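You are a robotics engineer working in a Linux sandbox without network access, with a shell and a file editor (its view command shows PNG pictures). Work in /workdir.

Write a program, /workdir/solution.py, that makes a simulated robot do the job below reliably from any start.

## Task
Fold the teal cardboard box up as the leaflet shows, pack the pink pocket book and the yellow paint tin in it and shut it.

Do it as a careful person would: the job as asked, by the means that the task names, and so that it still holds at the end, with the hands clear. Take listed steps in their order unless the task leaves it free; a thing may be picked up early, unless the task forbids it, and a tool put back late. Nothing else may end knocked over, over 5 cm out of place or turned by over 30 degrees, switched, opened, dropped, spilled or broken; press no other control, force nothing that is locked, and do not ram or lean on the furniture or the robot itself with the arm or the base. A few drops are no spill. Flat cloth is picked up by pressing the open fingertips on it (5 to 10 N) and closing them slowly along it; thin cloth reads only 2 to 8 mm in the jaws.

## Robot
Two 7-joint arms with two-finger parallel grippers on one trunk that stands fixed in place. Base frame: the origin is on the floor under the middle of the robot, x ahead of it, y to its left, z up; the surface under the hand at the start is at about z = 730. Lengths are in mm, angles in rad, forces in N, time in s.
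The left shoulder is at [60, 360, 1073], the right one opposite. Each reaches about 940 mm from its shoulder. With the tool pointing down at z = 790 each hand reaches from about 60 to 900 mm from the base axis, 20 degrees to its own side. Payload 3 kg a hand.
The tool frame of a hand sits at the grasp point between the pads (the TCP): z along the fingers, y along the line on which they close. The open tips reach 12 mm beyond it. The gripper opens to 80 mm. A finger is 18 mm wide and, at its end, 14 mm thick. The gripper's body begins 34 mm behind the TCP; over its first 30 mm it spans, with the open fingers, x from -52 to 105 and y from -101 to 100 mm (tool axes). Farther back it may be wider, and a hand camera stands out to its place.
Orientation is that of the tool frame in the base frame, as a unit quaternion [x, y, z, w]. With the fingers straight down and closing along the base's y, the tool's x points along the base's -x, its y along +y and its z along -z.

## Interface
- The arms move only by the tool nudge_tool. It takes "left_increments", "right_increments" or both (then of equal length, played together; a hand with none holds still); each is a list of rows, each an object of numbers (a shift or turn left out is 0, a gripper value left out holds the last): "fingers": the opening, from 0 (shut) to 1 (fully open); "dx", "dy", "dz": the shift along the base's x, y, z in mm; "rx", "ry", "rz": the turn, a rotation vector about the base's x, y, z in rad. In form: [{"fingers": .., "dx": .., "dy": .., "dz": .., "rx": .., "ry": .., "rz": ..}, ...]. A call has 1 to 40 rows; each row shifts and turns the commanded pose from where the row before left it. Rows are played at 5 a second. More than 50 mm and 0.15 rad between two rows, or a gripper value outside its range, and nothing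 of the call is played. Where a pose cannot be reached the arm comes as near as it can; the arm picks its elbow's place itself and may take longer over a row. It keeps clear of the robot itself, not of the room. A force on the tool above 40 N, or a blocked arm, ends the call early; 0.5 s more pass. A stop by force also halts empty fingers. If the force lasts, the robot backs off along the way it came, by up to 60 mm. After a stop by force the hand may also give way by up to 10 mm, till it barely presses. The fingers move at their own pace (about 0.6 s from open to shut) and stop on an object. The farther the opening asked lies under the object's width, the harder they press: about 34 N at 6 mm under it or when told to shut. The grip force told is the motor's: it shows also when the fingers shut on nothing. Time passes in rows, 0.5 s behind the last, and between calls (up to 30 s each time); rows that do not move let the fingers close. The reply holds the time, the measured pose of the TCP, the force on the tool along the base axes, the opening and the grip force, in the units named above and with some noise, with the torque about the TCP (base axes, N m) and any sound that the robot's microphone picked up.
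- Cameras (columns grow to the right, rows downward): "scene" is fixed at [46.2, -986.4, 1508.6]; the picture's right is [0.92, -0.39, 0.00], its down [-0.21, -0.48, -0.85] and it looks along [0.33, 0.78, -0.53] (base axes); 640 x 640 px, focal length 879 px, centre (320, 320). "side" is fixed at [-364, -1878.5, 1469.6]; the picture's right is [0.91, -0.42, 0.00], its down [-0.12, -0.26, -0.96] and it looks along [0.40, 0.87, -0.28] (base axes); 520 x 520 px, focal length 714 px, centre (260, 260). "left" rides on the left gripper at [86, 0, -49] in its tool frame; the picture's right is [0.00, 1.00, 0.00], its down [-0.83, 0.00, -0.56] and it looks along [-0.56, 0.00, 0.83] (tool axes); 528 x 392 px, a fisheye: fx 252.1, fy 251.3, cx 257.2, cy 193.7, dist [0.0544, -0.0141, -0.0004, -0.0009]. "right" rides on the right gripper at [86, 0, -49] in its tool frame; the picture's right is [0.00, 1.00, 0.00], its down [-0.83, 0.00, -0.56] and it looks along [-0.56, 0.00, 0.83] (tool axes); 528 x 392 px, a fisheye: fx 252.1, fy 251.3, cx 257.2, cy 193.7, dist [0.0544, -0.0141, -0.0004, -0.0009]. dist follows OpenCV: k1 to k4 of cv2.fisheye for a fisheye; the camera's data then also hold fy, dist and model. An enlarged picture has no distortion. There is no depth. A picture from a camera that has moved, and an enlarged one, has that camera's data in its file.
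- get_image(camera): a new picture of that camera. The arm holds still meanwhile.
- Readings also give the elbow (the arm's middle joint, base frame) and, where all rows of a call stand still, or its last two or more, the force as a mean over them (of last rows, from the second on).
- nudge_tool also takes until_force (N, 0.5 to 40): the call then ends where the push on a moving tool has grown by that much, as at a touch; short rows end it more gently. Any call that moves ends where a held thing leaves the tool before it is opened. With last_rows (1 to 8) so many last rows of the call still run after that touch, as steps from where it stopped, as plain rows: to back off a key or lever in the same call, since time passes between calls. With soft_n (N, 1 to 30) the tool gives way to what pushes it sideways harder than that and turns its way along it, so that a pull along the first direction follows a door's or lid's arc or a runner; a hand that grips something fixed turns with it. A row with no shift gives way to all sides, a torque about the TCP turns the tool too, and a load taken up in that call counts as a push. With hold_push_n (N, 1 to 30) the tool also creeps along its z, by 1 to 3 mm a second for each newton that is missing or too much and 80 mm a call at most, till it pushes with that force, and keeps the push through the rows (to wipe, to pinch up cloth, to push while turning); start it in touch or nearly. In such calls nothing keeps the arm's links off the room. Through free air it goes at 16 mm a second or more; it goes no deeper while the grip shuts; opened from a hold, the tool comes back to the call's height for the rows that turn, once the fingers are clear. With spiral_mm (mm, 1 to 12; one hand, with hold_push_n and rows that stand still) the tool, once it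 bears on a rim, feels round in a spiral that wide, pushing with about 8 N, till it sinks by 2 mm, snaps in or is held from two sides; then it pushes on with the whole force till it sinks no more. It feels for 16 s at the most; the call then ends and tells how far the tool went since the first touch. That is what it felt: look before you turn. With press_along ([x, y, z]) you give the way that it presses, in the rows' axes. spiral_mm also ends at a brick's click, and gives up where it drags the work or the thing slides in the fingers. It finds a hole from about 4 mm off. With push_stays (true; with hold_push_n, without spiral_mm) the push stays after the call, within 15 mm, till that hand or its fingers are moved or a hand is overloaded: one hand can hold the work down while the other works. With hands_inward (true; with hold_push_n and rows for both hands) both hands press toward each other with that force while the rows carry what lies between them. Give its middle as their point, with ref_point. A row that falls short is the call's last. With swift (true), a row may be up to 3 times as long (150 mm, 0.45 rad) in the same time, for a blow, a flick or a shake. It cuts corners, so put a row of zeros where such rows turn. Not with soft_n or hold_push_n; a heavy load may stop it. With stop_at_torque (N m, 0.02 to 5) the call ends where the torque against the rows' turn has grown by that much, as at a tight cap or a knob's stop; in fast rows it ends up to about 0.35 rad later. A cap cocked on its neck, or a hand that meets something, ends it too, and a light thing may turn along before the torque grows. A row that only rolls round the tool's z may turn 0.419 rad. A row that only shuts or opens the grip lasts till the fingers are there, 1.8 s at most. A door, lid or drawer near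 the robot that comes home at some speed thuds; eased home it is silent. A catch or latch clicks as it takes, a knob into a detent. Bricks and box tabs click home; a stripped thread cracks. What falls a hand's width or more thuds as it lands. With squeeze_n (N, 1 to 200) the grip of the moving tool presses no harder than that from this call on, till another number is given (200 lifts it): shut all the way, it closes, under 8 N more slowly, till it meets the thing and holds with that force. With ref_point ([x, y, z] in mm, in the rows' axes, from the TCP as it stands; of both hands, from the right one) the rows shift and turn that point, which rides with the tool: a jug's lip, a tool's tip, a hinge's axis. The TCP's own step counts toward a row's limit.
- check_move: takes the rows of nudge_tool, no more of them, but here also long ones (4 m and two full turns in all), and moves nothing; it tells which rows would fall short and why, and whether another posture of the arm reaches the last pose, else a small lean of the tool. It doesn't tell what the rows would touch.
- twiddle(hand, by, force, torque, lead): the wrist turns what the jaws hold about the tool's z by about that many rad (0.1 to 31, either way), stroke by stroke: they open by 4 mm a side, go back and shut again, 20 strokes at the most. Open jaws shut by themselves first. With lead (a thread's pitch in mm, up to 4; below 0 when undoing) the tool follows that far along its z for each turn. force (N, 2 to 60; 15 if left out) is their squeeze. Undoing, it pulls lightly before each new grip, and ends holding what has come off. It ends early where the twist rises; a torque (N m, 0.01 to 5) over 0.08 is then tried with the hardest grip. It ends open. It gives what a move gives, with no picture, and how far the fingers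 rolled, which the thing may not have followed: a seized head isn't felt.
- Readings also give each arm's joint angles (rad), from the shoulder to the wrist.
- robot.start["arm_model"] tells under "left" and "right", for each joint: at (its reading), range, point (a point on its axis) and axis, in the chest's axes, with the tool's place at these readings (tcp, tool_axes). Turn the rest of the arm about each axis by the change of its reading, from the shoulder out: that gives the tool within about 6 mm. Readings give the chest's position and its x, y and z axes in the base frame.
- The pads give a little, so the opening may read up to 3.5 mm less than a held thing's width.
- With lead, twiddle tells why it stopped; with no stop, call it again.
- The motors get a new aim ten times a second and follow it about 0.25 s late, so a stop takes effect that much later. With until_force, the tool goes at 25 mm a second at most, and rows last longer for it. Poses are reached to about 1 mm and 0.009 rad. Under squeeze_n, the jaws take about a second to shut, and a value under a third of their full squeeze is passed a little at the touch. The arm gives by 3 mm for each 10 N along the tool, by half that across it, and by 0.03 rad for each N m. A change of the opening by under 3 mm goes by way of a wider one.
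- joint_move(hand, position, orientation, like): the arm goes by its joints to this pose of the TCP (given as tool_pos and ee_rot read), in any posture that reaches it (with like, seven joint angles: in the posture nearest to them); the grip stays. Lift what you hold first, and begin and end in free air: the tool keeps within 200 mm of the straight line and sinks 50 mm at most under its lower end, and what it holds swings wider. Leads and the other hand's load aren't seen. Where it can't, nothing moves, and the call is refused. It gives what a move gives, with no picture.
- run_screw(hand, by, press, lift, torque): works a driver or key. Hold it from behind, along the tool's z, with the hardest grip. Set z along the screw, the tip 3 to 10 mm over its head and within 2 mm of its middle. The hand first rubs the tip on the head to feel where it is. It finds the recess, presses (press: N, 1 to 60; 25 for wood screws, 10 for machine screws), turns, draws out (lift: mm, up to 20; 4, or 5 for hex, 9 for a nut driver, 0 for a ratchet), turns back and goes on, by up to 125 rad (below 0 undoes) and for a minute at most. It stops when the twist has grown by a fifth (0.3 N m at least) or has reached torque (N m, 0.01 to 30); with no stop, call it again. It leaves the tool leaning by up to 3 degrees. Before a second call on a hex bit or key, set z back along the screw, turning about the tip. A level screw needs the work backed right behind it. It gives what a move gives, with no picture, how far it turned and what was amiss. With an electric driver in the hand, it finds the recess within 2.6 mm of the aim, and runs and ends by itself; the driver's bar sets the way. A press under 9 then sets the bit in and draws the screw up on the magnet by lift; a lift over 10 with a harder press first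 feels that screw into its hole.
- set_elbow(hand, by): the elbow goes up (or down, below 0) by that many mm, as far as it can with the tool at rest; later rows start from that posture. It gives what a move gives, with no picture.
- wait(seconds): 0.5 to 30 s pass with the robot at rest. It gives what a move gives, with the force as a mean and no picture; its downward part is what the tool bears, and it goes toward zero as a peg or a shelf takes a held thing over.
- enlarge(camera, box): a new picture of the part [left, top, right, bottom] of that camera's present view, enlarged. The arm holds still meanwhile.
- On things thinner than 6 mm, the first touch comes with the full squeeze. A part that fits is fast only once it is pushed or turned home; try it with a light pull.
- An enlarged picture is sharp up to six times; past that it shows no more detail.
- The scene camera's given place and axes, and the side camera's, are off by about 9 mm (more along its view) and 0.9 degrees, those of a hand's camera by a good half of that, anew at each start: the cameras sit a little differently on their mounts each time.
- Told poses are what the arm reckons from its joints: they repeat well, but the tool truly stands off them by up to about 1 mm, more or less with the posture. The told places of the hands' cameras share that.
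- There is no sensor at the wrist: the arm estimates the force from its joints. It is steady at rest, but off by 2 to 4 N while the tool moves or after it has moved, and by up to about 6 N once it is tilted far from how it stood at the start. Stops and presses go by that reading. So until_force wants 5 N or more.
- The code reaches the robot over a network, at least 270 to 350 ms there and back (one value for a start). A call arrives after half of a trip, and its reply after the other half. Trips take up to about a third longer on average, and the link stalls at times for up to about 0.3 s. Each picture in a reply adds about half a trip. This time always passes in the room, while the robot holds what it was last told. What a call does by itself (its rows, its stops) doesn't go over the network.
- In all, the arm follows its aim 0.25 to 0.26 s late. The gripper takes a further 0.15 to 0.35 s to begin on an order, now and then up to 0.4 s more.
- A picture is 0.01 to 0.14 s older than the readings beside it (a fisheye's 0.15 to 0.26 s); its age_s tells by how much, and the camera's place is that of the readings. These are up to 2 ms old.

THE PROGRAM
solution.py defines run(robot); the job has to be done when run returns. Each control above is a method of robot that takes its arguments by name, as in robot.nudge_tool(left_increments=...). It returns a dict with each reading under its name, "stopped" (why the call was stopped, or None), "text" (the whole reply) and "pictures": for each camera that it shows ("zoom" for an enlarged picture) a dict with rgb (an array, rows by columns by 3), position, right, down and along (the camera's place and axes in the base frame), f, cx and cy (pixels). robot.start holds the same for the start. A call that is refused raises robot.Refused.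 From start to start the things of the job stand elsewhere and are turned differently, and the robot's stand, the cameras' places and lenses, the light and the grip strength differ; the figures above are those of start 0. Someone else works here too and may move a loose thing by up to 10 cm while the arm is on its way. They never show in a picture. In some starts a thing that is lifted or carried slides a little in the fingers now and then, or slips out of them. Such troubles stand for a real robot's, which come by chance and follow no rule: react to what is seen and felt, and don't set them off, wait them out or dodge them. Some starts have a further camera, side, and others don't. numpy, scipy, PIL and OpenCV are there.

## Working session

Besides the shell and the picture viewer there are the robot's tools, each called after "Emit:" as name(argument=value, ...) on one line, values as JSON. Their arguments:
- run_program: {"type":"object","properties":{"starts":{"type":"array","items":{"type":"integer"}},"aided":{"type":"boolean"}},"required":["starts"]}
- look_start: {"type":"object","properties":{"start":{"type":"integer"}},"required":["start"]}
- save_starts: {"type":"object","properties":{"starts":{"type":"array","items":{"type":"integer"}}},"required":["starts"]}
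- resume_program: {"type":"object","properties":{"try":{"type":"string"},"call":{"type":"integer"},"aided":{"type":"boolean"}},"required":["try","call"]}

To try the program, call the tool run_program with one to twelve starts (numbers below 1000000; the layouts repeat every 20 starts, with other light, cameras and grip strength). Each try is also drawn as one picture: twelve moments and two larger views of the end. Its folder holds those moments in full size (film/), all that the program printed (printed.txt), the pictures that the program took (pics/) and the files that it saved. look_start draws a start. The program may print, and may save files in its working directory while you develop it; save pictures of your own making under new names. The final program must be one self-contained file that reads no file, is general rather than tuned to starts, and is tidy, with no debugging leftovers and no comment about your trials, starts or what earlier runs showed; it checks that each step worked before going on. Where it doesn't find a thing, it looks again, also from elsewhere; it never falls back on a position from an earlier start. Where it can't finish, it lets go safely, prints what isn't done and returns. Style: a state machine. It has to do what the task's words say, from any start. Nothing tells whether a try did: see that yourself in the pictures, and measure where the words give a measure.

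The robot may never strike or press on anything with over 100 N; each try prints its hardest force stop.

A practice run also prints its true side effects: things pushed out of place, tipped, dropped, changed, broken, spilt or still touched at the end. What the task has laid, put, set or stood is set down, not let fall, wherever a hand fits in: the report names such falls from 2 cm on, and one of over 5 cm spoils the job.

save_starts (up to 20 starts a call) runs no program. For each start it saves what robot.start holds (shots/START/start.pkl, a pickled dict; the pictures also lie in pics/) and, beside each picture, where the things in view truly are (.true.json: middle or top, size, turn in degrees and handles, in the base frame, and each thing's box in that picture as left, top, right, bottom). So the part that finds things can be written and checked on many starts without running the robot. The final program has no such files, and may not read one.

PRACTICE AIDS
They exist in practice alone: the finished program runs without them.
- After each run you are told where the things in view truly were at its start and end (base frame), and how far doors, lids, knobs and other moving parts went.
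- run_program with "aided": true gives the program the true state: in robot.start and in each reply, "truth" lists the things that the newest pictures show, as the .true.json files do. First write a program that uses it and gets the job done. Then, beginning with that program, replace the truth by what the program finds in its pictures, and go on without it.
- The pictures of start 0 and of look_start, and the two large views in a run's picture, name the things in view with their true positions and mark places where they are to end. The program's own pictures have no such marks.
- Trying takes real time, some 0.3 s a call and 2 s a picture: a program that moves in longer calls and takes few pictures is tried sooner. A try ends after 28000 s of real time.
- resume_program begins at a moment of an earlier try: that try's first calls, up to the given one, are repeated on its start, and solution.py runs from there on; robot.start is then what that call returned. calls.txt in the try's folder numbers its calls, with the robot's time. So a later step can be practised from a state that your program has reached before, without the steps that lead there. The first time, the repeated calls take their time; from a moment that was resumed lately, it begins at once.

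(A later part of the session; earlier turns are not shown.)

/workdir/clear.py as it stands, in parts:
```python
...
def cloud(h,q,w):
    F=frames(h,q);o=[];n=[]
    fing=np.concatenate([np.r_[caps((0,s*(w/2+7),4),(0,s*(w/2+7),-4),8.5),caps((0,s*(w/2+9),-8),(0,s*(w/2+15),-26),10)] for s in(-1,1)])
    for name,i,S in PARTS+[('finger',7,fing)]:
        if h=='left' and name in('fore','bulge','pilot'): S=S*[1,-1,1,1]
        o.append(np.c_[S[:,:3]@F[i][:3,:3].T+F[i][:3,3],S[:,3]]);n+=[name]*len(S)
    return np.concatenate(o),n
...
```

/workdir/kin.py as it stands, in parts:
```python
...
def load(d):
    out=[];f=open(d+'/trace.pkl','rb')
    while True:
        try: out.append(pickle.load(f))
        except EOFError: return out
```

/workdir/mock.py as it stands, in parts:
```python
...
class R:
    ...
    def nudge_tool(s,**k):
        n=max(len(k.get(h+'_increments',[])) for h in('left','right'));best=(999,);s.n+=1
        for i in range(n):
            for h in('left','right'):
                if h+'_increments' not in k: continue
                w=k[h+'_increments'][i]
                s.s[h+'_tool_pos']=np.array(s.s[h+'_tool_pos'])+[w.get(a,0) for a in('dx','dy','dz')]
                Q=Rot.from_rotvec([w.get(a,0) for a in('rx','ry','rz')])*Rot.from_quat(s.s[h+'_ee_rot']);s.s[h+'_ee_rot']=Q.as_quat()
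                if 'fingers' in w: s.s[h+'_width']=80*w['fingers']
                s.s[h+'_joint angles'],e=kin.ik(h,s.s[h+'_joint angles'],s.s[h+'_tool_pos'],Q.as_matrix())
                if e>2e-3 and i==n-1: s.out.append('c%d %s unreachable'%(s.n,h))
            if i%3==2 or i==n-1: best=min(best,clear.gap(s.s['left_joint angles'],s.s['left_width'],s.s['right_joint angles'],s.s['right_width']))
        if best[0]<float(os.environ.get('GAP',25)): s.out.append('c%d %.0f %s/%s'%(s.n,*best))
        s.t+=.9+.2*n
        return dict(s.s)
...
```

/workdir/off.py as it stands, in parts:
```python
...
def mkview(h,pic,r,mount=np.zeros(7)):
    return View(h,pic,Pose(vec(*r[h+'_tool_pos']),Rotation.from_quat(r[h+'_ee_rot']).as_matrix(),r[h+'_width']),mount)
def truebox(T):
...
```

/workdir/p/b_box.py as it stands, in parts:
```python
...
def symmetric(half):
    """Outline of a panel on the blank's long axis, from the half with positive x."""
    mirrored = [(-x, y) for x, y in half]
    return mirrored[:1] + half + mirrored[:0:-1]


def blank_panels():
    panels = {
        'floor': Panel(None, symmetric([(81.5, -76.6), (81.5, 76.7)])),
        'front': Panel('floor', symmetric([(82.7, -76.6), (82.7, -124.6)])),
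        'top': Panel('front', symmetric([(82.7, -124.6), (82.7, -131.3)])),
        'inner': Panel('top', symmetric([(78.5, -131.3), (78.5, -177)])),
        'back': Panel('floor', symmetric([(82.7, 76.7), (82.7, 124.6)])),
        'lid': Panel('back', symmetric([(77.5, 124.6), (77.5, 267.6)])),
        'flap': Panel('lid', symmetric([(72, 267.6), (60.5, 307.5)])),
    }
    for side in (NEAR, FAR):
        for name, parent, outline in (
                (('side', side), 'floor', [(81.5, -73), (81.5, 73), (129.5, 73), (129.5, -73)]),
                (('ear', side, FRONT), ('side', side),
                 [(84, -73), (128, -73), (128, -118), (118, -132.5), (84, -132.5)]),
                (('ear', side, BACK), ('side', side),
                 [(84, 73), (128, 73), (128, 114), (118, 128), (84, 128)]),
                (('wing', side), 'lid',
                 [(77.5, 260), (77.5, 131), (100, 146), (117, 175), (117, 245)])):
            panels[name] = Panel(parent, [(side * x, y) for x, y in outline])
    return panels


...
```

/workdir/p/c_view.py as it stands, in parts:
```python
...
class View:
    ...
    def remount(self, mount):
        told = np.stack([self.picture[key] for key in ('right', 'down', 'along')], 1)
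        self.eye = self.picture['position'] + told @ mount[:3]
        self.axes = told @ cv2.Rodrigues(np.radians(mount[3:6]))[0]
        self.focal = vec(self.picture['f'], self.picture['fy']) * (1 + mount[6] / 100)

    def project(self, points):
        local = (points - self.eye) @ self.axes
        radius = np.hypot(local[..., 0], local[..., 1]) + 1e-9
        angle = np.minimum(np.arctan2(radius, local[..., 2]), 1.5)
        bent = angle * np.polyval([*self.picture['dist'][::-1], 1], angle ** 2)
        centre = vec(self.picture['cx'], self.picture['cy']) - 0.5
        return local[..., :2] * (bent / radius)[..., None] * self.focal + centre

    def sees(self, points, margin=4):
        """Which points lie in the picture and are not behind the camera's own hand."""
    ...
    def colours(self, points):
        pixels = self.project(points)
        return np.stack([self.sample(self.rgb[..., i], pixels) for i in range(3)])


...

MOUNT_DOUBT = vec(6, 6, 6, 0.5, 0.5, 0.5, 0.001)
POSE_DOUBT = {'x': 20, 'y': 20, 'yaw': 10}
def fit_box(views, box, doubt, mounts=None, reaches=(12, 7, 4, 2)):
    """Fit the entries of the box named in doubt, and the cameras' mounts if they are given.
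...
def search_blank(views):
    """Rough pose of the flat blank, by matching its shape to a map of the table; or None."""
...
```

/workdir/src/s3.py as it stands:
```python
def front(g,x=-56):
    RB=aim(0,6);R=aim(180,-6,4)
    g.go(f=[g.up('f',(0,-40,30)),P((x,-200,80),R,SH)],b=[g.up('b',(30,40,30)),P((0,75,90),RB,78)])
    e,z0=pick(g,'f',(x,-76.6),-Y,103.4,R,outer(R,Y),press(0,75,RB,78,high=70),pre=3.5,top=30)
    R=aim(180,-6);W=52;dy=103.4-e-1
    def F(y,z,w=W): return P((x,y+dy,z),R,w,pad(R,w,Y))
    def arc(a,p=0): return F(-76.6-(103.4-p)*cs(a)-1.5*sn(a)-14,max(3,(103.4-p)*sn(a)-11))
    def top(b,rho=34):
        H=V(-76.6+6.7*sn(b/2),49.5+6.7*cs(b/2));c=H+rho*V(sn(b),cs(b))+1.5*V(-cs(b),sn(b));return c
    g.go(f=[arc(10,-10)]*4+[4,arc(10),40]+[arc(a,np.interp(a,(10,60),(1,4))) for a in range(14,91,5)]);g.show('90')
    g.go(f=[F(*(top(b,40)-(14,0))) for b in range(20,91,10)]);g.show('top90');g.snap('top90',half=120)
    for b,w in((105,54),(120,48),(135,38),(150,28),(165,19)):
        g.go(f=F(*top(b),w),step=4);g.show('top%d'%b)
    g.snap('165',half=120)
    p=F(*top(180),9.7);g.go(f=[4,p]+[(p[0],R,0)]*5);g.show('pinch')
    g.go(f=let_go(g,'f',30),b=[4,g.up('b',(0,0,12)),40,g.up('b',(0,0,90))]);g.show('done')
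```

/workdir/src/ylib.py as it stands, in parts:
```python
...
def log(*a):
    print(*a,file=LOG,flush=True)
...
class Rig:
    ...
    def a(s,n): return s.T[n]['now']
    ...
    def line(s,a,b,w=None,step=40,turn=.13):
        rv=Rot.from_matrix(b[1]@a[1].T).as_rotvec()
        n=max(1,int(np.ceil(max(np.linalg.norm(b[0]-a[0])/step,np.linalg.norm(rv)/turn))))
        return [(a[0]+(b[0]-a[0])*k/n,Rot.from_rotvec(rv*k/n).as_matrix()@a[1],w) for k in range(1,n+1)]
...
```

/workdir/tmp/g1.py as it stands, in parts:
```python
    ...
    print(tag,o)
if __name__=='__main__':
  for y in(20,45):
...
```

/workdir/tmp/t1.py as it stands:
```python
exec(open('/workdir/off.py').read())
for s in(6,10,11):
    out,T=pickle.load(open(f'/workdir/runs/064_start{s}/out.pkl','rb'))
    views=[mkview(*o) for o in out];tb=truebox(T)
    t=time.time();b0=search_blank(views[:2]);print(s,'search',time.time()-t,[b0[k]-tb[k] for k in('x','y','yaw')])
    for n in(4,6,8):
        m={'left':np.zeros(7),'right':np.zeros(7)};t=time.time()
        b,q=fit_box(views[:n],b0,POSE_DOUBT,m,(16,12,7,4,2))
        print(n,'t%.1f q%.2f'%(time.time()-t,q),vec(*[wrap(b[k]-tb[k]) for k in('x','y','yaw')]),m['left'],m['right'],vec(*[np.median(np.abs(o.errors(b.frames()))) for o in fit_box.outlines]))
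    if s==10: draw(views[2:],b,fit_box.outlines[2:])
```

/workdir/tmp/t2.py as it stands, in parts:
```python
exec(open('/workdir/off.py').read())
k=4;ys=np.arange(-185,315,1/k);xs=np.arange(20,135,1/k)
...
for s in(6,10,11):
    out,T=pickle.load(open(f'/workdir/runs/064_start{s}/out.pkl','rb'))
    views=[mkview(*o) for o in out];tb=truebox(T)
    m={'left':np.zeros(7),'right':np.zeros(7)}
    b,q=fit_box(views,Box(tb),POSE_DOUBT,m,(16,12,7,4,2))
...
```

View /workdir/tmp/a.png

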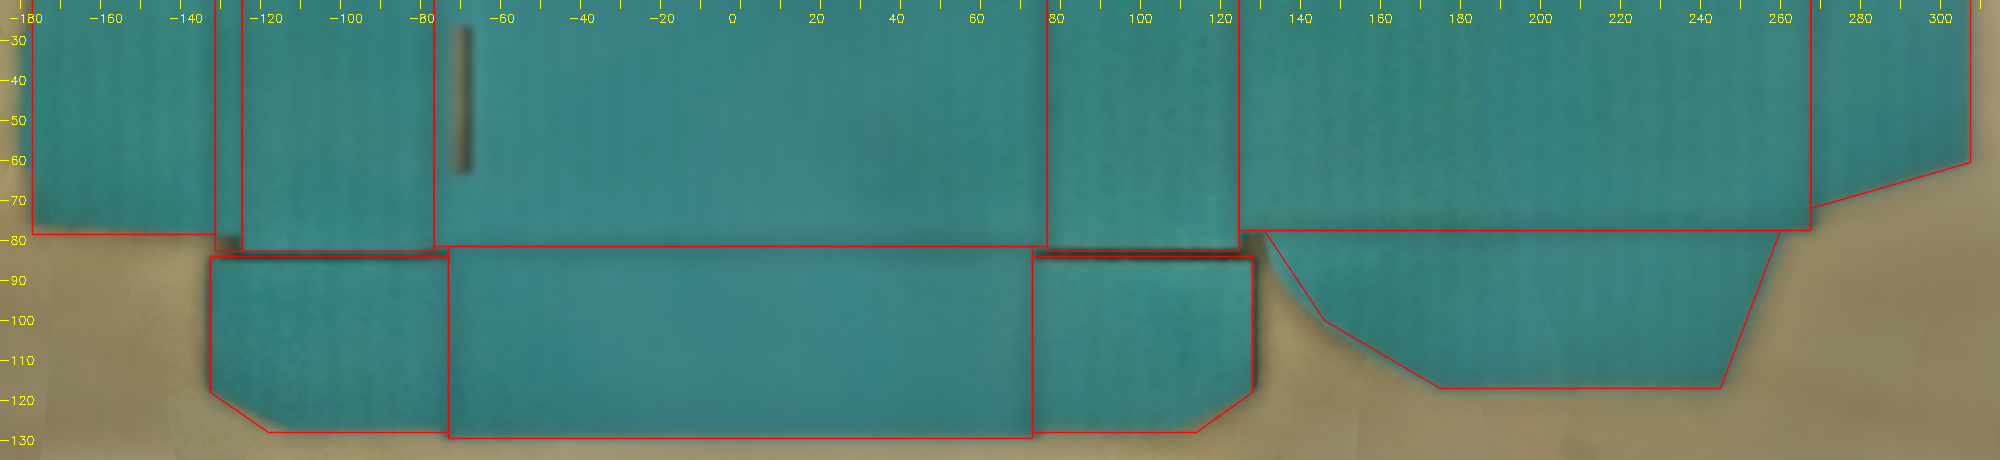

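```bash
cd /workdir; python3 - <<'E'
import re
s=open('p/b_box.py').read()
s=s.replace("symmetric([(82.7, -124.6), (82.7, -131.3)])","symmetric([(78.5, -124.6), (78.5, -131.3)])").replace("(78.5, -177)]","(76.2, -177.2)]")
s=s.replace("[(84, -73), (128, -73), (128, -118), (118, -132.5), (84, -132.5)]","[(85, -73), (128, -73), (128, -112), (117.5, -132.7), (85, -132.7)]")
s=s.replace("[(84, 73), (128, 73), (128, 114), (118, 128), (84, 128)]),","[(85, 73), (128, 73), (128, 108.5), (118, 128.2), (85, 128.2)]),\n                (('tab', side), 'inner', [(29, -177.2), (61, -177.2), (60, -180.2), (30, -180.2)]),")
s=s.replace("[(77.5, 260), (77.5, 131), (100, 146), (117, 175), (117, 245)]","[(77.5, 260.8), (77.5, 130.6), (86, 132), (100, 144.8), (117.5, 174), (117.5, 245.3)]")
open('p/b_box.py','w').write(s)
s=open('p/c_view.py').read()
s=s.replace("np.radians(mount[3:6])","np.radians(mount[3:])").replace("        self.focal = vec(self.picture['f'], self.picture['fy']) * (1 + mount[6] / 100)\n","")
s=s.replace("        return local[..., :2] * (bent / radius)[..., None] * self.focal + centre","        focal = vec(self.picture['f'], self.picture['fy'])\n        return local[..., :2] * (bent / radius)[..., None] * focal + centre").replace(", 0.001)",")")
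open('p/c_view.py','w').write(s)
E
sed -i 's/zeros(7)/zeros(6)/g' off.py tmp/t1.py tmp/t2.py; python3 tmp/t1.py | grep -v search | cut -c1-140; for f in e11 e13 e14 e17 e18; do echo "# $f"; cat src/$f.py; done; grep -A14 "def drag" src/s1.py; python3 - <<'E'
import sys;sys.path.insert(0,'/workdir')
import kin,glob
seen=set()
for d in sorted(glob.glob('/workdir/runs/*')):
    try: tr=kin.load(d)
    except Exception: continue
    for n,k,r in tr:
        import re
        ex=[l for l in r['text'].split('\n') if not l.startswith(('left_','right_','left joints','right joints','clock','chest','head','stops so','hardest','taken'))]
        key=re.sub(r'[-\d.]+|left|right','',' '.join(ex))
        if key not in seen and n=='nudge_tool': seen.add(key);print(d[-11:],repr(r['stopped'])[:60],'||',' / '.join(ex)[:330])
E
```

```text
4 t0.7 q0.93 [ 0.66 -0.2   0.08] [ -1.94  -0.26 -11.8   -0.08  -0.41  -0.47] [-0.93  1.82 -8.84 -0.41 -0.5   0.08] [0.28 0.3  0.3  0.27]
6 t1.0 q0.92 [ 0.65 -0.17  0.12] [ -2.42  -0.12 -11.52  -0.02  -0.35  -0.53] [-0.99  1.29 -8.93 -0.48 -0.5   0.1 ] [0.3  0.29 0.28 0.25 0.4 
8 t1.3 q0.92 [ 0.35 -0.5   0.09] [ -2.36   0.34 -11.34   0.03  -0.39  -0.56] [-0.21  1.02 -9.   -0.5  -0.61  0.11] [0.39 0.29 0.29 0.21 0.41
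4 t0.7 q0.91 [0.72 1.27 0.34] [10.49 -5.41  2.02  0.23 -0.19  0.03] [-0.34  0.89  1.48 -0.31  0.54 -0.61] [0.24 0.27 0.28 0.26]
6 t1.0 q0.90 [0.59 0.81 0.16] [11.75 -5.05  2.43  0.25 -0.37  0.13] [-0.39  0.93  1.67 -0.2   0.53 -0.38] [0.23 0.28 0.28 0.34 0.32 0.29]
8 t1.5 q0.91 [0.5  0.4  0.14] [11.94 -4.59  2.77  0.29 -0.42  0.1 ] [-0.13  0.48  1.39 -0.24  0.49 -0.39] [0.31 0.29 0.29 0.3  0.3  0.29 0.2
4 t0.7 q0.93 [ 0.18 -0.15 -0.08] [ 7.42  0.6  -5.8  -0.11 -0.53 -0.28] [-0.46  0.66  5.42 -0.15  0.15 -0.17] [0.24 0.37 0.36 0.28]
6 t1.0 q0.90 [-0.09  0.26 -0.03] [ 5.76 -0.48 -5.87 -0.19 -0.3  -0.35] [ 0.04  0.24  5.79 -0.28  0.1  -0.23] [0.3  0.34 0.27 0.26 0.37 0.3 ]
8 t1.4 q0.91 [ 0.35 -0.29  0.13] [ 6.72  0.24 -5.38 -0.11 -0.42 -0.56] [-0.68 -0.22  5.32 -0.29  0.16 -0.31] [0.5  0.35 0.33 0.23 0.55 0.27 
# e11
def run(robot):
    g=Rig(robot)
    g.go(f=P((-100,-60,50),aim(-90,0,-12),SH),b=P((60,90,50),aim(90,0,12),36))
    for h,sx,top,hold in(('f',-1,96,0),('b',1,152,10)):
        o=OT[h];g.locate()
        fold(g,h,sx,81.5,28*SG[h],48,top,hold,press(-46*sx,28*SG[o],aim(90*SG[o],0,12*SG[o]),36,high=62))
        g.go(**{o:[4,g.up(o,(0,0,12)),40,g.up(o,(0,0,70))]})
    g.locate();g.go(b=grip_wall(g,'b',1),f=P((-150,-28,62),aim(-90,0,-12),SH));g.go(b=g.up('b',(0,0,-4)),step=2);g.show('grip')
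    R=aim(-90,0,-12);over(g,'f',(-81.5,-28,0),-X,48,R,outer(R,X),151,10,a0=42,pre=3)
    g.locate();ear(g,'f',1,155)
    for h,sx,p in(('b',1,'b'),('b',-1,'f'),('f',-1,'f')):
        g.go(**{p:let_go(g,p)+([g.up(p,(0,SG[p]*60,55))] if p==h else [])});g.show('let go')
        g.locate();g.go(**{OT[h]:grip_wall(g,OT[h],sx)});g.show('grip')
        ear(g,h,sx,155)
    g.go(b=let_go(g,'b'));g.show('let go')
    g.snap('end')
# e13
def run(robot):
    g=Rig(robot);x=-56
    g.cmd[ 'f']=(g.cmd['f'][0]-g.R@V(.4,2.3,3.4),g.cmd['f'][1])
    g.go(b=[4,g.up('b',(0,0,6)),20,g.up('b',(10,0,60)),g.up('b',(30,90,80))]);g.show('b off')
    def F(y,z,w,r=0):
        R=aim(180,0,r);return P((x,y,z),R,w,pad(R,w,Y))
    def sh(t): g.show('%s %s'%(t,g.point('f',pad(g.at('f')[1],g.width('f'),Y))),'f')
    g.go(f=[3,F(-50,16,34,4),F(-53,7,32,8)]);sh('low')
    for w,r in((27,8),(23,6.5),(19,5),(15,3),(11,1),(7,0),(3,-1),(0,-2)):
        p=F(-78+max(w,9.7)-18*sn(max(r,0)),8,max(w,9.7),r)
        g.go(f=[(p[0],p[1],w)]*2);sh('%d %d ff%.0f'%(w,r,g.r['right_finger_force']))
    g.go(f=[(*F(-68.3,8,9.7,0)[:2],0)]+[(*F(-68.3,8,9.7,0)[:2],30)]*4);sh('open')
    g.go(f=let_go(g,'f',30));g.show('done')
    g.snap('end',half=120)
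# e14
def run(robot):
    g=Rig(robot)
    R=aim(180)
    g.go(f=[P((-56,-73,75),R,0),P((0,-73,62),R,0),3,P((0,-73,53),R,0)],b=[g.up('b',(0,60,30)),P((40,260,90),aim(90,0,12),36)]);g.show('above')
    for z in(51,49,47,45,43):
        g.go(f=P((0,-73,z),R,0),step=1);g.show('press %d'%z,'f')
    g.go(f=[4,P((0,-73,60),R,0),40,P((0,-73,100),R,0),P((-60,0,110),aim(-90,0,-8),SH),P((-130,185,90),aim(-90,0,-8),SH)]);g.show('off')
    for h,sx,y,yo in(('f',-1,183,257),('b',1,238,163)):
        o=OT[h];g.locate();lean={'f':-8,'b':16}
        R=aim(90*SG[h],-5*sx,lean[h])
        e,z0=pick(g,h,(77.5*sx,y),sx*X,39.5,R,outer(R,-sx*X),press(-46*sx,yo,aim(90*SG[o],0,lean[o]),36,high=62))
        R=aim(90*SG[h],0,lean[h])
        over(g,h,((77.5+e+1-39.5)*sx,y,z0),sx*X,39.5,R,outer(R,-sx*X),163,6)
        g.go(**{o:[4,g.up(o,(0,0,12)),40,g.up(o,(0,0,70))]});g.show('up')
    g.snap('end',at=(0,150,20))
# e17
def run(robot):
    g=Rig(robot)
    lean={'f':-10,'b':14}
    g.go(f=P((60,100,110),aim(-90,0,-8),36),b=P((0,260,90),aim(90,0,14),36))
    for h,sx,y,yo in(('b',-1,236,148),('f',1,182,255)):
        g.locate();o=OT[h]
        R=aim(90*SG[h],-5*sx,lean[h])
        e,z0=pick(g,h,(77.5*sx,y),sx*X,39.5,R,outer(R,-sx*X),press(-25*sx,yo,aim(90*SG[o],0,lean[o]),70,high=62))
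        R=aim(90*SG[h],0,lean[h])
        over(g,h,((77.5+e+1-39.5)*sx,y,z0),sx*X,39.5,R,outer(R,-sx*X),163,6)
        g.go(**{o:[4,g.up(o,(0,0,12)),40,g.up(o,(0,0,70))],h:g.up(h,(0,0,10))});g.show('up')
    g.snap('end',at=(0,150,20))
# e18
def run(robot):
    g=Rig(robot)
    lean={'f':-10,'b':14}
    for h,sx,y,yo in(('f',1,182,255),):
        g.locate();o=OT[h]
        R=aim(90*SG[h],-6*sx,lean[h])
        e,z0=pick(g,h,(77.5*sx,y),sx*X,39.5,R,outer(R,-sx*X),press(-10*sx,yo,aim(90*SG[o],0,lean[o]),40,high=62))
        R=aim(90*SG[h],-4*sx,lean[h])
        over(g,h,((77.5+e+1-39.5)*sx,y,z0),sx*X,39.5,R,outer(R,-sx*X),163,6)
        g.go(**{o:[4,g.up(o,(0,0,12)),40,g.up(o,(0,0,70))],h:g.up(h,(0,0,10))});g.show('up')
    g.locate();R=aim(180,-6,-4)
    g.go(f=P((10,142,65),aim(-90,0,-8),40),b=[P((-30,320,80),aim(90),SH),P((-30,320,80),R,SH)])
    e,z0=pick(g,'b',(-30,267.6),Y,40,R,outer(R,-Y),press(10,142,aim(-90,0,-8),40,high=62))
    R=aim(180,-6,0)
    over(g,'b',(-30,267.6+e+1-40,z0),Y,40,R,outer(R,-Y),90,0)
    g.snap('end',at=(0,150,20))
def drag(g,dx,dy,dyaw):
    W={}
    for h,y in(('f',-20),('b',200)):
        R=aim(90*SG[h]);n=int(max(np.hypot(dx,dy)/8,abs(dyaw)/2.5))+1
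        def at(t,z): 
            Q=rot(Z,dyaw*t);return P(Q@V(0,y,z)+t*V(dx,dy,0),Q@R,SH)
        W[h]=[at(0,40),12,at(0,10),3,at(0,4),1.5,at(0,0),at(0,0),40]+[at(k/n,0) for k in range(1,n+1)]+[at(1,0),at(1,8),at(1,40)]
    g.go(**{h:W[h][0] for h in W});g.go(**{h:W[h][1:] for h in W});g.show('dragged')
015_start16 None || 
015_start16 'stopped in row 3 (left hand): the force on the tool passed  || stopped in row 3 (left hand): the force on the tool passed its limit at 40 N (the readings are from after the stop); the commanded pose is now the measured one
017_start16 None || left hand out of reach, approached as far as the arm can: row 7 (row 7: the arm would meet the other arm; short by 8.0 mm and 0.0 rad)
020_start16 "stopped in row 37 (right hand): the force on the tool chang || stopped in row 37 (right hand): the force on the tool changed by as much as was asked (hand on the other arm); the commanded pose now lies on the row's line, as far along as the tool got
043_start16 'stopped in row 7 (right hand): the force on the tool passed || stopped in row 7 (right hand): the force on the tool passed its limit at 47 N (the readings are from after the stop) (hand on the other arm); the commanded pose is now the measured one
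046_start16 'stopped in row 2 (right hand): the held thing left the tool || stopped in row 2 (right hand): the held thing left the tool; the commanded pose is now the measured one
049_start16 None || heard: click, click
052_start16 'stopped in row 18 (left hand): the arm was blocked (forearm || the left forearm leant on something, up to 15 N / stopped in row 18 (left hand): the arm was blocked (forearm on something outside); the commanded pose is now the measured one
052_start16 'stopped in row 3 (left hand): the arm was blocked; the comm || the left forearm leant on something, up to 20 N / stopped in row 3 (left hand): the arm was blocked; the commanded pose is now the measured one
052_start16 None || the left forearm leant on something, up to 9 N
```

```bash
cd /workdir; cat > tmp/t3.py <<'E'
exec(open('/workdir/off.py').read())
ims=[]
for s in(10,11):
    out,T=pickle.load(open(f'/workdir/runs/064_start{s}/out.pkl','rb'))
    views=[mkview(*o) for o in out];tb=truebox(T)
    m={'left':np.zeros(6),'right':np.zeros(6)}
    b,q=fit_box(views,Box(tb),POSE_DOUBT,m,(16,12,7,4,2))
    for v,z,x0,y0,k in((views[6],730,200,440,3),(views[0],0,100,450,1.5),(views[0],730,650,440,3)):
        YY,XX=np.meshgrid(y0+np.arange(540)/k,x0+np.arange(400)/k*2)
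        im=np.clip(np.moveaxis(v.colours(np.stack([XX,YY,0*XX+z],-1)),0,-1)*1.3,0,255).astype('u1').copy()
        for y in range(y0,int(y0+540/k),10):
            cv2.line(im,(int((y-y0)*k),0),(int((y-y0)*k),8),(255,0,0));y%(20 if k>2 else 40) or cv2.putText(im,str(y),(int((y-y0)*k)-12,22),0,.4,(255,0,0))
        ims.append(im)
Image.fromarray(np.vstack([np.hstack(ims[:3]),np.hstack(ims[3:])])).save('/workdir/tmp/a.png')
import kin,clear
for n,k,r in kin.load(glob.glob('/workdir/runs/052*')[0]):
    if 'forearm' in r['text']:
        c,nm=clear.cloud('left',r['left_joint angles'],6);print((c[:,1]+c[:,3]).max(),r['left_elbow'])
E
PYTHONPATH=/workdir python3 tmp/t3.py
```

```text
Traceback (most recent call last):
  File "/workdir/tmp/t3.py", line 1, in <module>
    exec(open('/workdir/off.py').read())
    ~~~~^^^^^^^^^^^^^^^^^^^^^^^^^^^^^^^^
  File "<string>", line 4, in <module>
  File "a_head", line 11, in <module>
    for y in range(y0,int(y0+540/k),10):
    ^^
ModuleNotFoundError: No module named 'cv2'
```

View /workdir/tmp/a.png

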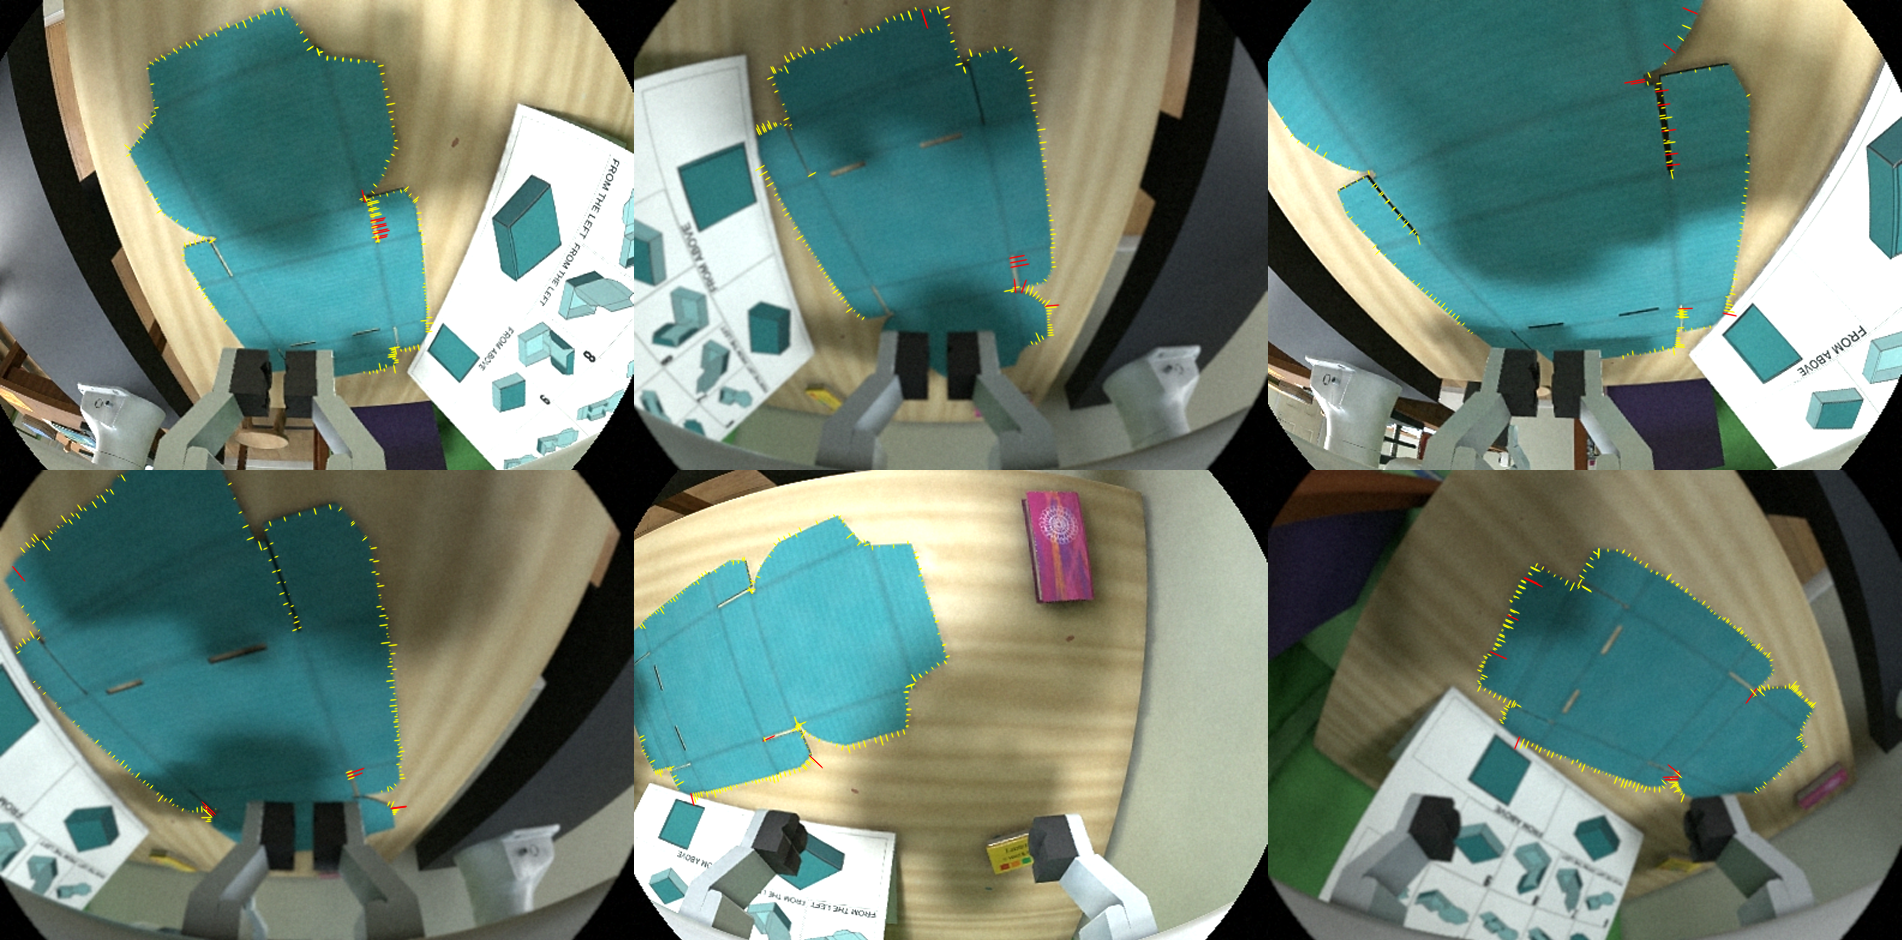

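```bash
cd /workdir; sed -i '2a sys.path.insert(0,"/workdir")' off.py; python3 tmp/t3.py
```

```text
551.6523404923405 [286.9, 439.0, 1294.1]
552.9056272885452 [283.1, 440.9, 1297.9]
504.08631018320403 [326.1, 388.1, 1261.0]
```

View /workdir/tmp/a.png

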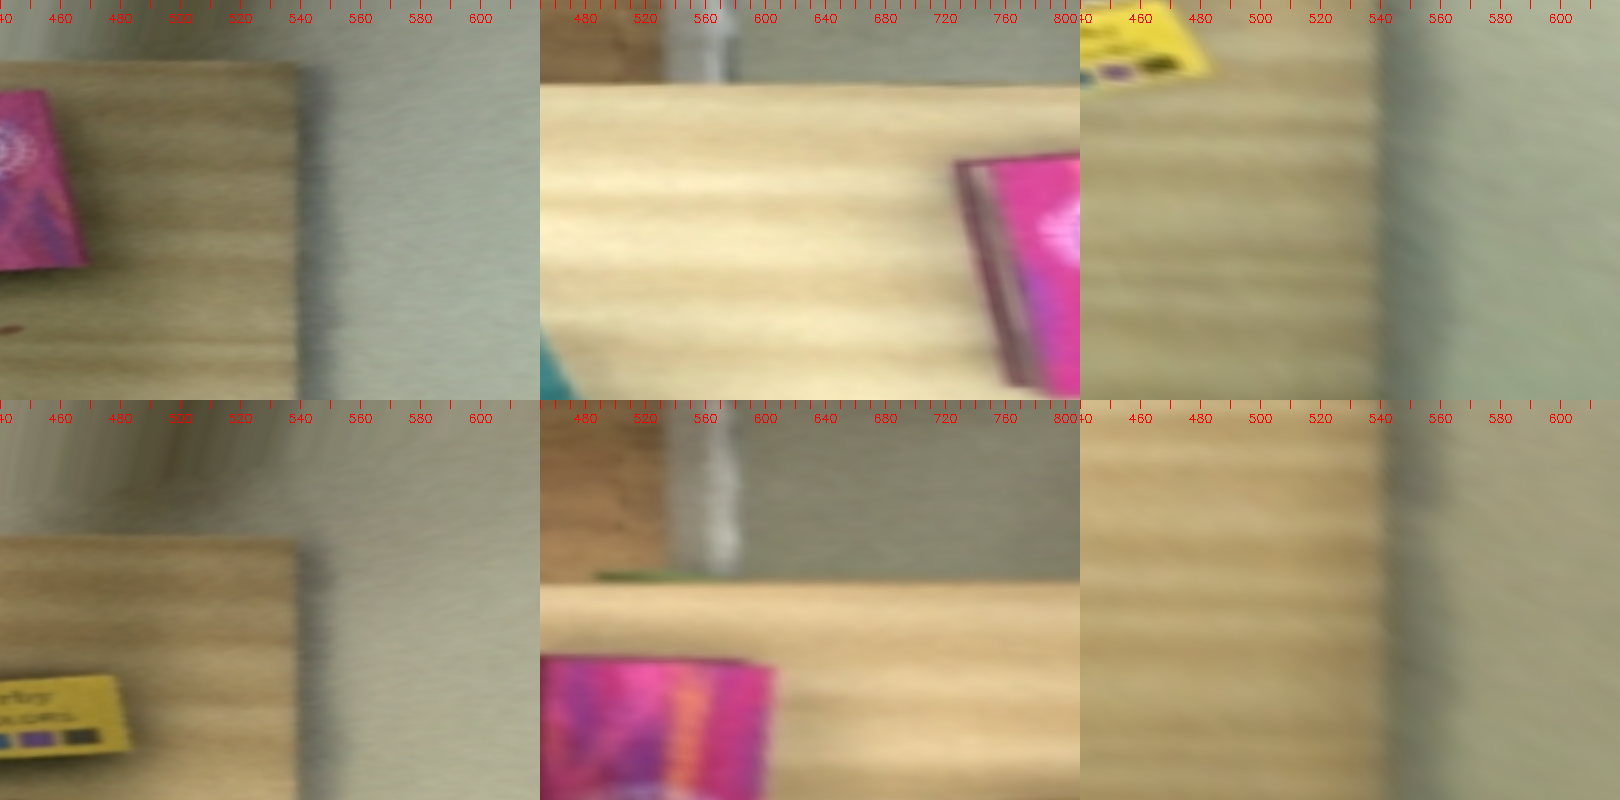

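```bash
cd /workdir; for r in 045 046 047 048; do echo "# $r"; grep -c . runs/${r}*/calls.txt; head -1 runs/${r}*/calls.txt; sed -E 's/ (lbe|ls|rbe|rs)=[0-9]+//g; s/ +/ /g; s/stopped in row.*//' runs/${r}*/log.txt | cut -c1-170; done; diff <(sed -n '/^def front/,$p' runs/045*/solution.py) <(sed -n '/^def front/,$p' src/s3.py) | head -20; sed -n '/^def run/,$p' runs/047*/solution.py
```

```text
# 045
69
1 3.5 s nudge_tool
3 edge: f e[-0.8 -3.5 1.3] F[ 0 -7 2] w3.8 b e[-0.2 -0.2 11. ] F[-5 8 27] w77.8 | box [ 0 -1 1] y5 t0 lfe=85 rfe=86
z0 0.1 edge 103.5 1.0
4 picked: f e[-0.8 -0.7 1.4] F[-2 -4 1] w4.6 b e[-0.1 -0.2 11. ] F[-5 8 27] w77.8 | box [ 0 -1 1] y5 t0 fw=18 iw=11 lfe=85 rfe=86 wt=12
5 rest: f e[-0.4 -0.4 1.5] F[0 1 0] w5.5 b e[-0.1 -0.2 11. ] F[-6 8 30] w77.8 | box [ 0 -1 1] y5 t0 fw=3 lfe=85
6 edge: f e[-0.7 -3.7 1.3] F[ -1 -10 2] w3.4 b e[-0.1 -0.3 11. ] F[-6 9 30] w77.8 | box [ 0 -1 1] y5 t0 fw=3 lfe=85 rfe=86
z0 0.1 edge 103.6 0.3
7 picked: f e[-0.5 -0.2 1.2] F[-1 -2 -1] w5.3 b e[-0. -0.3 11. ] F[-6 9 29] w77.8 | box [ 0 -1 1] y5 t0 fw=25 iw=8 lfe=85 rfe=86 wt=9
8 rest: f e[-0.1 0.8 1.5] F[-1 1 -1] w5.5 b e[ 0.1 -0.3 11. ] F[-6 9 28] w77.8 | box [ 0 -1 1] y5 t0 fw=7 iw=1 lfe=85 wt=1
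9 edge: f e[-0.5 -3.3 1.8] F[ -1 -10 1] w3.4 b e[ 0.1 -0.4 11. ] F[-5 8 26] w77.8 | box [ 0 -1 1] y5 t0 fw=7 iw=1 lfe=85 rfe=86 wt=1
z0 0.1 edge 103.2 0.2
10 picked: f e[-0.1 0.2 1.4] F[-1 -2 -1] w5.3 b e[ 0.2 -0.4 11. ] F[-5 8 26] w77.8 | box [ 0 -1 1] y5 t0 fw=27 iw=7 lfe=85 rfe=86 wt=8
11 rest: f e[-0.2 0.5 1.3] F[0 0 2] w5.5 b e[ 0.2 -0.4 11. ] F[-6 8 29] w77.8 | box [ 0 -1 1] y5 t0 fw=9 iw=1 lfe=85 wt=1
12 90: f e[-0.5 0.3 1.9] F[-1 -1 2] w51.8 b e[ 0.3 -0.5 11. ] F[-4 9 28] w77.8 | box [ 0 -1 1] y5 t0 fw=81 iw=7 lfe=88 rfe=88 wt=11
13 top90: f e[0. 1. 2.8] F[-1 -1 4] w51.8 b e[ 0.2 -0.6 11. ] F[-4 10 28] w77.8 | box [ 0 -1 1] y5 t0 fw=89 iw=13 lfe=95 rfe=96 wt=69
16 top105: f e[0.4 0.3 2.5] F[ 1 -3 6] w53.8 b e[ 0. -0.6 10.9] F[-4 9 28] w77.8 | box [ 0 -1 1] y5 t0 fw=91 iw=16 lfe=98 rfe=98 wt=79
17 top120: f e[0.5 1.9 2.8] F[0 0 5] w47.8 b e[ 0. -0.6 10.9] F[-4 9 30] w77.8 | box [ 0 -1 1] y5 t0 fw=90 iw=14 lfe=94 rfe=94 wt=94
18 top135: f e[0.6 2.2 3.7] F[0 1 6] w37.7 b e[ 0. -0.7 10.9] F[-4 9 29] w77.8 | box [ 0 -1 1] y5 t0 fw=89 iw=26 lfe=91 rfe=91 wt=98
19 top150: f e[0.4 2.3 3.4] F[0 3 7] w28.6 b e[ 0.1 -0.8 10.9] F[-3 9 29] w77.8 | box [ 0 -1 1] y5 t0 fw=90 iw=41 lfe=90 rfe=91 wt=98
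20 top165: f e[0.4 1.8 4.7] F[ 2 0 11] w20.6 b e[ 0.1 -0.8 10.9] F[-3 8 28] w77.8 | box [ 0 -1 1] y5 t0 fw=90 iw=58 lfe=90 rfe=90 wt=98
22 pinch: f e[0.5 4.3 7. ] F[-1 4 17] w19.2 b e[ 0.1 -0.9 10.9] F[-3 8 27] w77.8 | box [ 0 -1 1] y5 t0 fw=89 iw=61 lfe=90 rfe=90 wt=97
23 done: f e[0.3 0.6 0.9] F[-1 1 0] w30.7 b e[-1.2 0.4 -0. ] F[1 2 0] w77.5 | box [ -2 -13 26] y5 t8 bw=2 fw=87 iw=52 lfe=89 l=2 rfe=89 wt=85
# 046
65
1 3.5 s nudge_tool
[-55.9 -49.4 26.2]
1 -47 13 [-55.6 -46.1 16.8]: f e[0.4 0.1 3.8] F[ 0 -2 7] w31.7 | box [0 0 1] y5 t0 fw=90 iw=47 lfe=90 rfe=90 wt=98
2 STOP: f e[0.6 4.1 2.5] F[0 2 3] w44.6 b e[-0.3 -1.2 11.4] F[1 1 2] w77.3 | box [ 0 -2 1] y5 t0 fw=88 iw=43 lfe=90 rfe=90 wt=96 
# 047
75
1 3.5 s nudge_tool
[-55.9 -49.4 26.2]
1 -47 13 [-55.6 -44.6 15.4]: f e[0.4 2. 2.4] F[0 3 4] w46.8 | box [0 0 1] y5 t0 fw=90 iw=46 lfe=90 rfe=90 wt=98
2 -52 13 [-55.6 -48.8 14.3]: f e[0.3 2.6 1.4] F[0 6 2] w47.3 | box [0 0 1] y5 t0 fw=90 iw=53 lfe=90 rfe=90 wt=98
3 -57 14 [-55.9 -54.3 15.2]: f e[0.1 2.1 1.3] F[1 5 1] w47.3 | box [0 0 1] y5 t0 fw=90 iw=59 lfe=90 rfe=90 wt=97
4 -61 15 [-55.8 -56.7 16.2]: f e[0.2 3.4 1.3] F[1 8 0] w47.8 | box [1 0 1] y5 t0 fw=89 iw=62 lfe=90 rfe=90 wt=97
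5 -65 16 [-55. -59.3 17.3]: f e[1. 4.5 1.3] F[ 1 12 -2] w48.5 | box [ 1 -2 1] y5 t0 fw=89 iw=62 lfe=90 rfe=90 wt=97
6 -69 16 [-54.9 -61.3 17.7]: f e[0.9 6.1 1.7] F[ 2 15 -1] w49.2 | box [ 2 -3 1] y5 t0 fw=89 iw=62 lfe=90 rfe=90 wt=97
7 -73 16 [-54.8 -63.3 18.3]: f e[1.3 7.9 2. ] F[ 1 18 -1] w49.2 | box [ 2 -5 1] y6 t0 fw=89 iw=63 lfe=90 rfe=90 wt=96
8 -73 10 [-54.8 -63.5 18.3]: f e[1.3 7.8 7.7] F[ 1 16 14] w48.7 | box [ 2 -5 1] y6 t0 fw=89 iw=64 lfe=90 rfe=90 wt=96
9 pinch: f e[ 1.3 -4.6 7.6] F[ -1 -15 18] w19.4 b e[ 1. -3.3 11.1] F[-1 1 24] w76.3 | box [ 2 -9 1] y6 t0 fw=90 iw=76 lfe=90 rfe=91 wt=85
10 done: f e[0.1 0.5 0.9] F[-1 0 1] w30.2 b e[ 1. -3.2 11.1] F[ 0 0 23] w76.6 | box [ 1 -9 1] y6 t0 fw=52 iw=44 lfe=85 rfe=87 wt=57
# 048
77
1 3.5 s nudge_tool
1 b off: f e[0.6 2. 2.4] F[0 2 6] w28.3 b e[ -0.7 1.1 -10.4] F[1 2 0] w77.5 | box [0 0 1] y5 t0 fw=90 iw=43 lfe=90 rfe=90 wt=98
2 low [-55.5 -51. 8.6]: f e[0.5 1.4 1.7] F[0 1 7] w33.1 | box [-3 -4 1] y5 t0 fw=90 iw=54 lfe=90 rfe=90 wt=98
3 27 8 ff5 [-55.8 -50.2 9.1]: f e[0.3 2.2 1.2] F[0 1 2] w29.3 | box [-4 0 2] y5 t0 fw=90 iw=59 lfe=90 rfe=90 wt=97
4 23 6 ff11 [-55.5 -53.5 9.7]: f e[0.6 1.6 1.9] F[-1 1 5] w26.9 | box [-3 -1 1] y5 t0 fw=90 iw=64 lfe=90 rfe=90 wt=95
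5 19 5 ff9 [-55.4 -57. 10.9]: f e[0.6 1.6 2.9] F[-1 0 7] w22.6 | box [-3 0 1] y5 t0 fw=90 iw=79 lfe=90 rfe=90 wt=84
6 15 3 ff12 [-55.1 -59.2 10.9]: f e[0.9 2.3 3. ] F[0 2 5] w19.7 | box [-3 0 1] y5 t0 fw=89 iw=86 lfe=90 rfe=90 wt=80
7 11 1 ff11 [-55. -64.3 11.4]: f e[1.1 1.2 3.3] F[0 2 7] w14.4 | box [-3 -1 1] y5 t0 fw=90 iw=101 lfe=90 rfe=90 wt=71
8 7 0 ff14 [-54.8 -66.7 10.9]: f e[1.2 1.9 2.9] F[-1 2 4] w9.1 | box [-3 2 2] y5 t0 fw=90 iw=106 lfe=90 rfe=90 wt=74
9 3 -1 ff16 [-54.9 -66.8 11. ]: f e[1.1 1.7 3. ] F[0 0 6] w9.4 | box [-3 2 2] y5 t1 bw=-1 fw=90 iw=106 lfe=90 rfe=90 wt=74
10 0 -2 ff23 [-55.2 -67. 11.1]: f e[0.8 1.6 3.1] F[0 1 7] w9.1 | box [-4 2 3] y5 t1 bw=-1 fw=90 iw=106 lfe=90 rfe=90 wt=74
11 open [-55.4 -56.3 9.2]: f e[0.7 1.8 1.2] F[-1 -1 2] w30.2 | box [-3 1 1] y5 t0 fw=90 iw=102 lfe=90 rfe=90 wt=77
12 done: f e[-0.1 1. 1.2] F[0 0 0] w30.2 b e[ -0.7 1. -10.7] F[ 2 1 -3] w77.5 | box [-3 1 1] y5 t0 fw=90 iw=102 lfe=90 rfe=90 wt=77
17,20d16
< def run(robot):
<     g=Rig(robot)
<     front(g)
<     g.go(f=g.up('f',(-60,-100,150)),b=g.up('b',(0,100,100)));g.snap('end',half=120)
def run(robot):
    g=Rig(robot);x=-56
    g.cmd[ 'f']=(g.cmd['f'][0]-g.R@V(.4,2.3,3.4),g.cmd['f'][1])
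    g.cmd[ 'b']=(g.cmd['b'][0]-g.R@V(0,-.8,10.9),g.cmd['b'][1])
    R=aim(180,-6)
    def F(y,z,w=46): return P((x,y,z),R,w,pad(R,w,Y))
    log(g.point('f',pad(R,28,Y)))
    for y,z in((-47,13),(-52,13),(-57,14),(-61,15),(-65,16),(-69,16),(-73,16),(-73,10)):
        g.go(f=F(y,z),step=3);g.show('%d %d %s'%(y,z,g.point('f',pad(R,g.width('f'),Y))),'f')
    p=F(-68.4,10,9.7);g.go(f=[2,p]+[(p[0],R,0)]*5);g.show('pinch')
    g.go(f=let_go(g,'f',30));g.show('done')
    g.snap('end',half=120)
```

```bash
cd /workdir; cat > tmp/t4.py <<'E'
exec(open('/workdir/off.py').read())
import json,kin
def load(s):
    d=f'/workdir/runs/064_start{s}';r=kin.load(d)[0][2];o=[]
    for n,h in((2,'left'),(3,'right')):
        p={k:np.array(v) if isinstance(v,list) else v for k,v in json.load(open(f'{d}/pics/{n:03d}_{h}.json')).items()};p['rgb']=np.array(Image.open(f'{d}/pics/{n:03d}_{h}.png').convert('RGB'))
        o.append(mkview(h,p,r))
    return o
if __name__=='__main__':
  rows=[]
  for s in(1,4,5,7,8):
    row=[]
    for v in load(s):
        c=v.colours(GRID)+1;seen=v.sees(GRID);b=search_blank([v])
        c=np.stack([cv2.GaussianBlur(x,(0,0),1) for x in c])
        ch=np.log(c[1:]/c[0]);k=seen&(abs(GRID[...,0]-b['x'])<60)&(abs(GRID[...,1]-100)<380)&(ch[1]<.2)
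        ref=np.median(ch[:,k],1);d=ch-ref[:,None,None]
        row+=[np.moveaxis(c,0,-1)*seen[...,None]]+[np.repeat((128+x*g)[...,None],3,2) for x,g in zip(d,(700,250))]
    rows.append(np.hstack(row))
  Image.fromarray(np.clip(np.vstack(rows),0,255).astype('u1')).resize((1728,1200)).save('/workdir/tmp/a.png')
E
python3 tmp/t4.py
```

```text
(no output)
```

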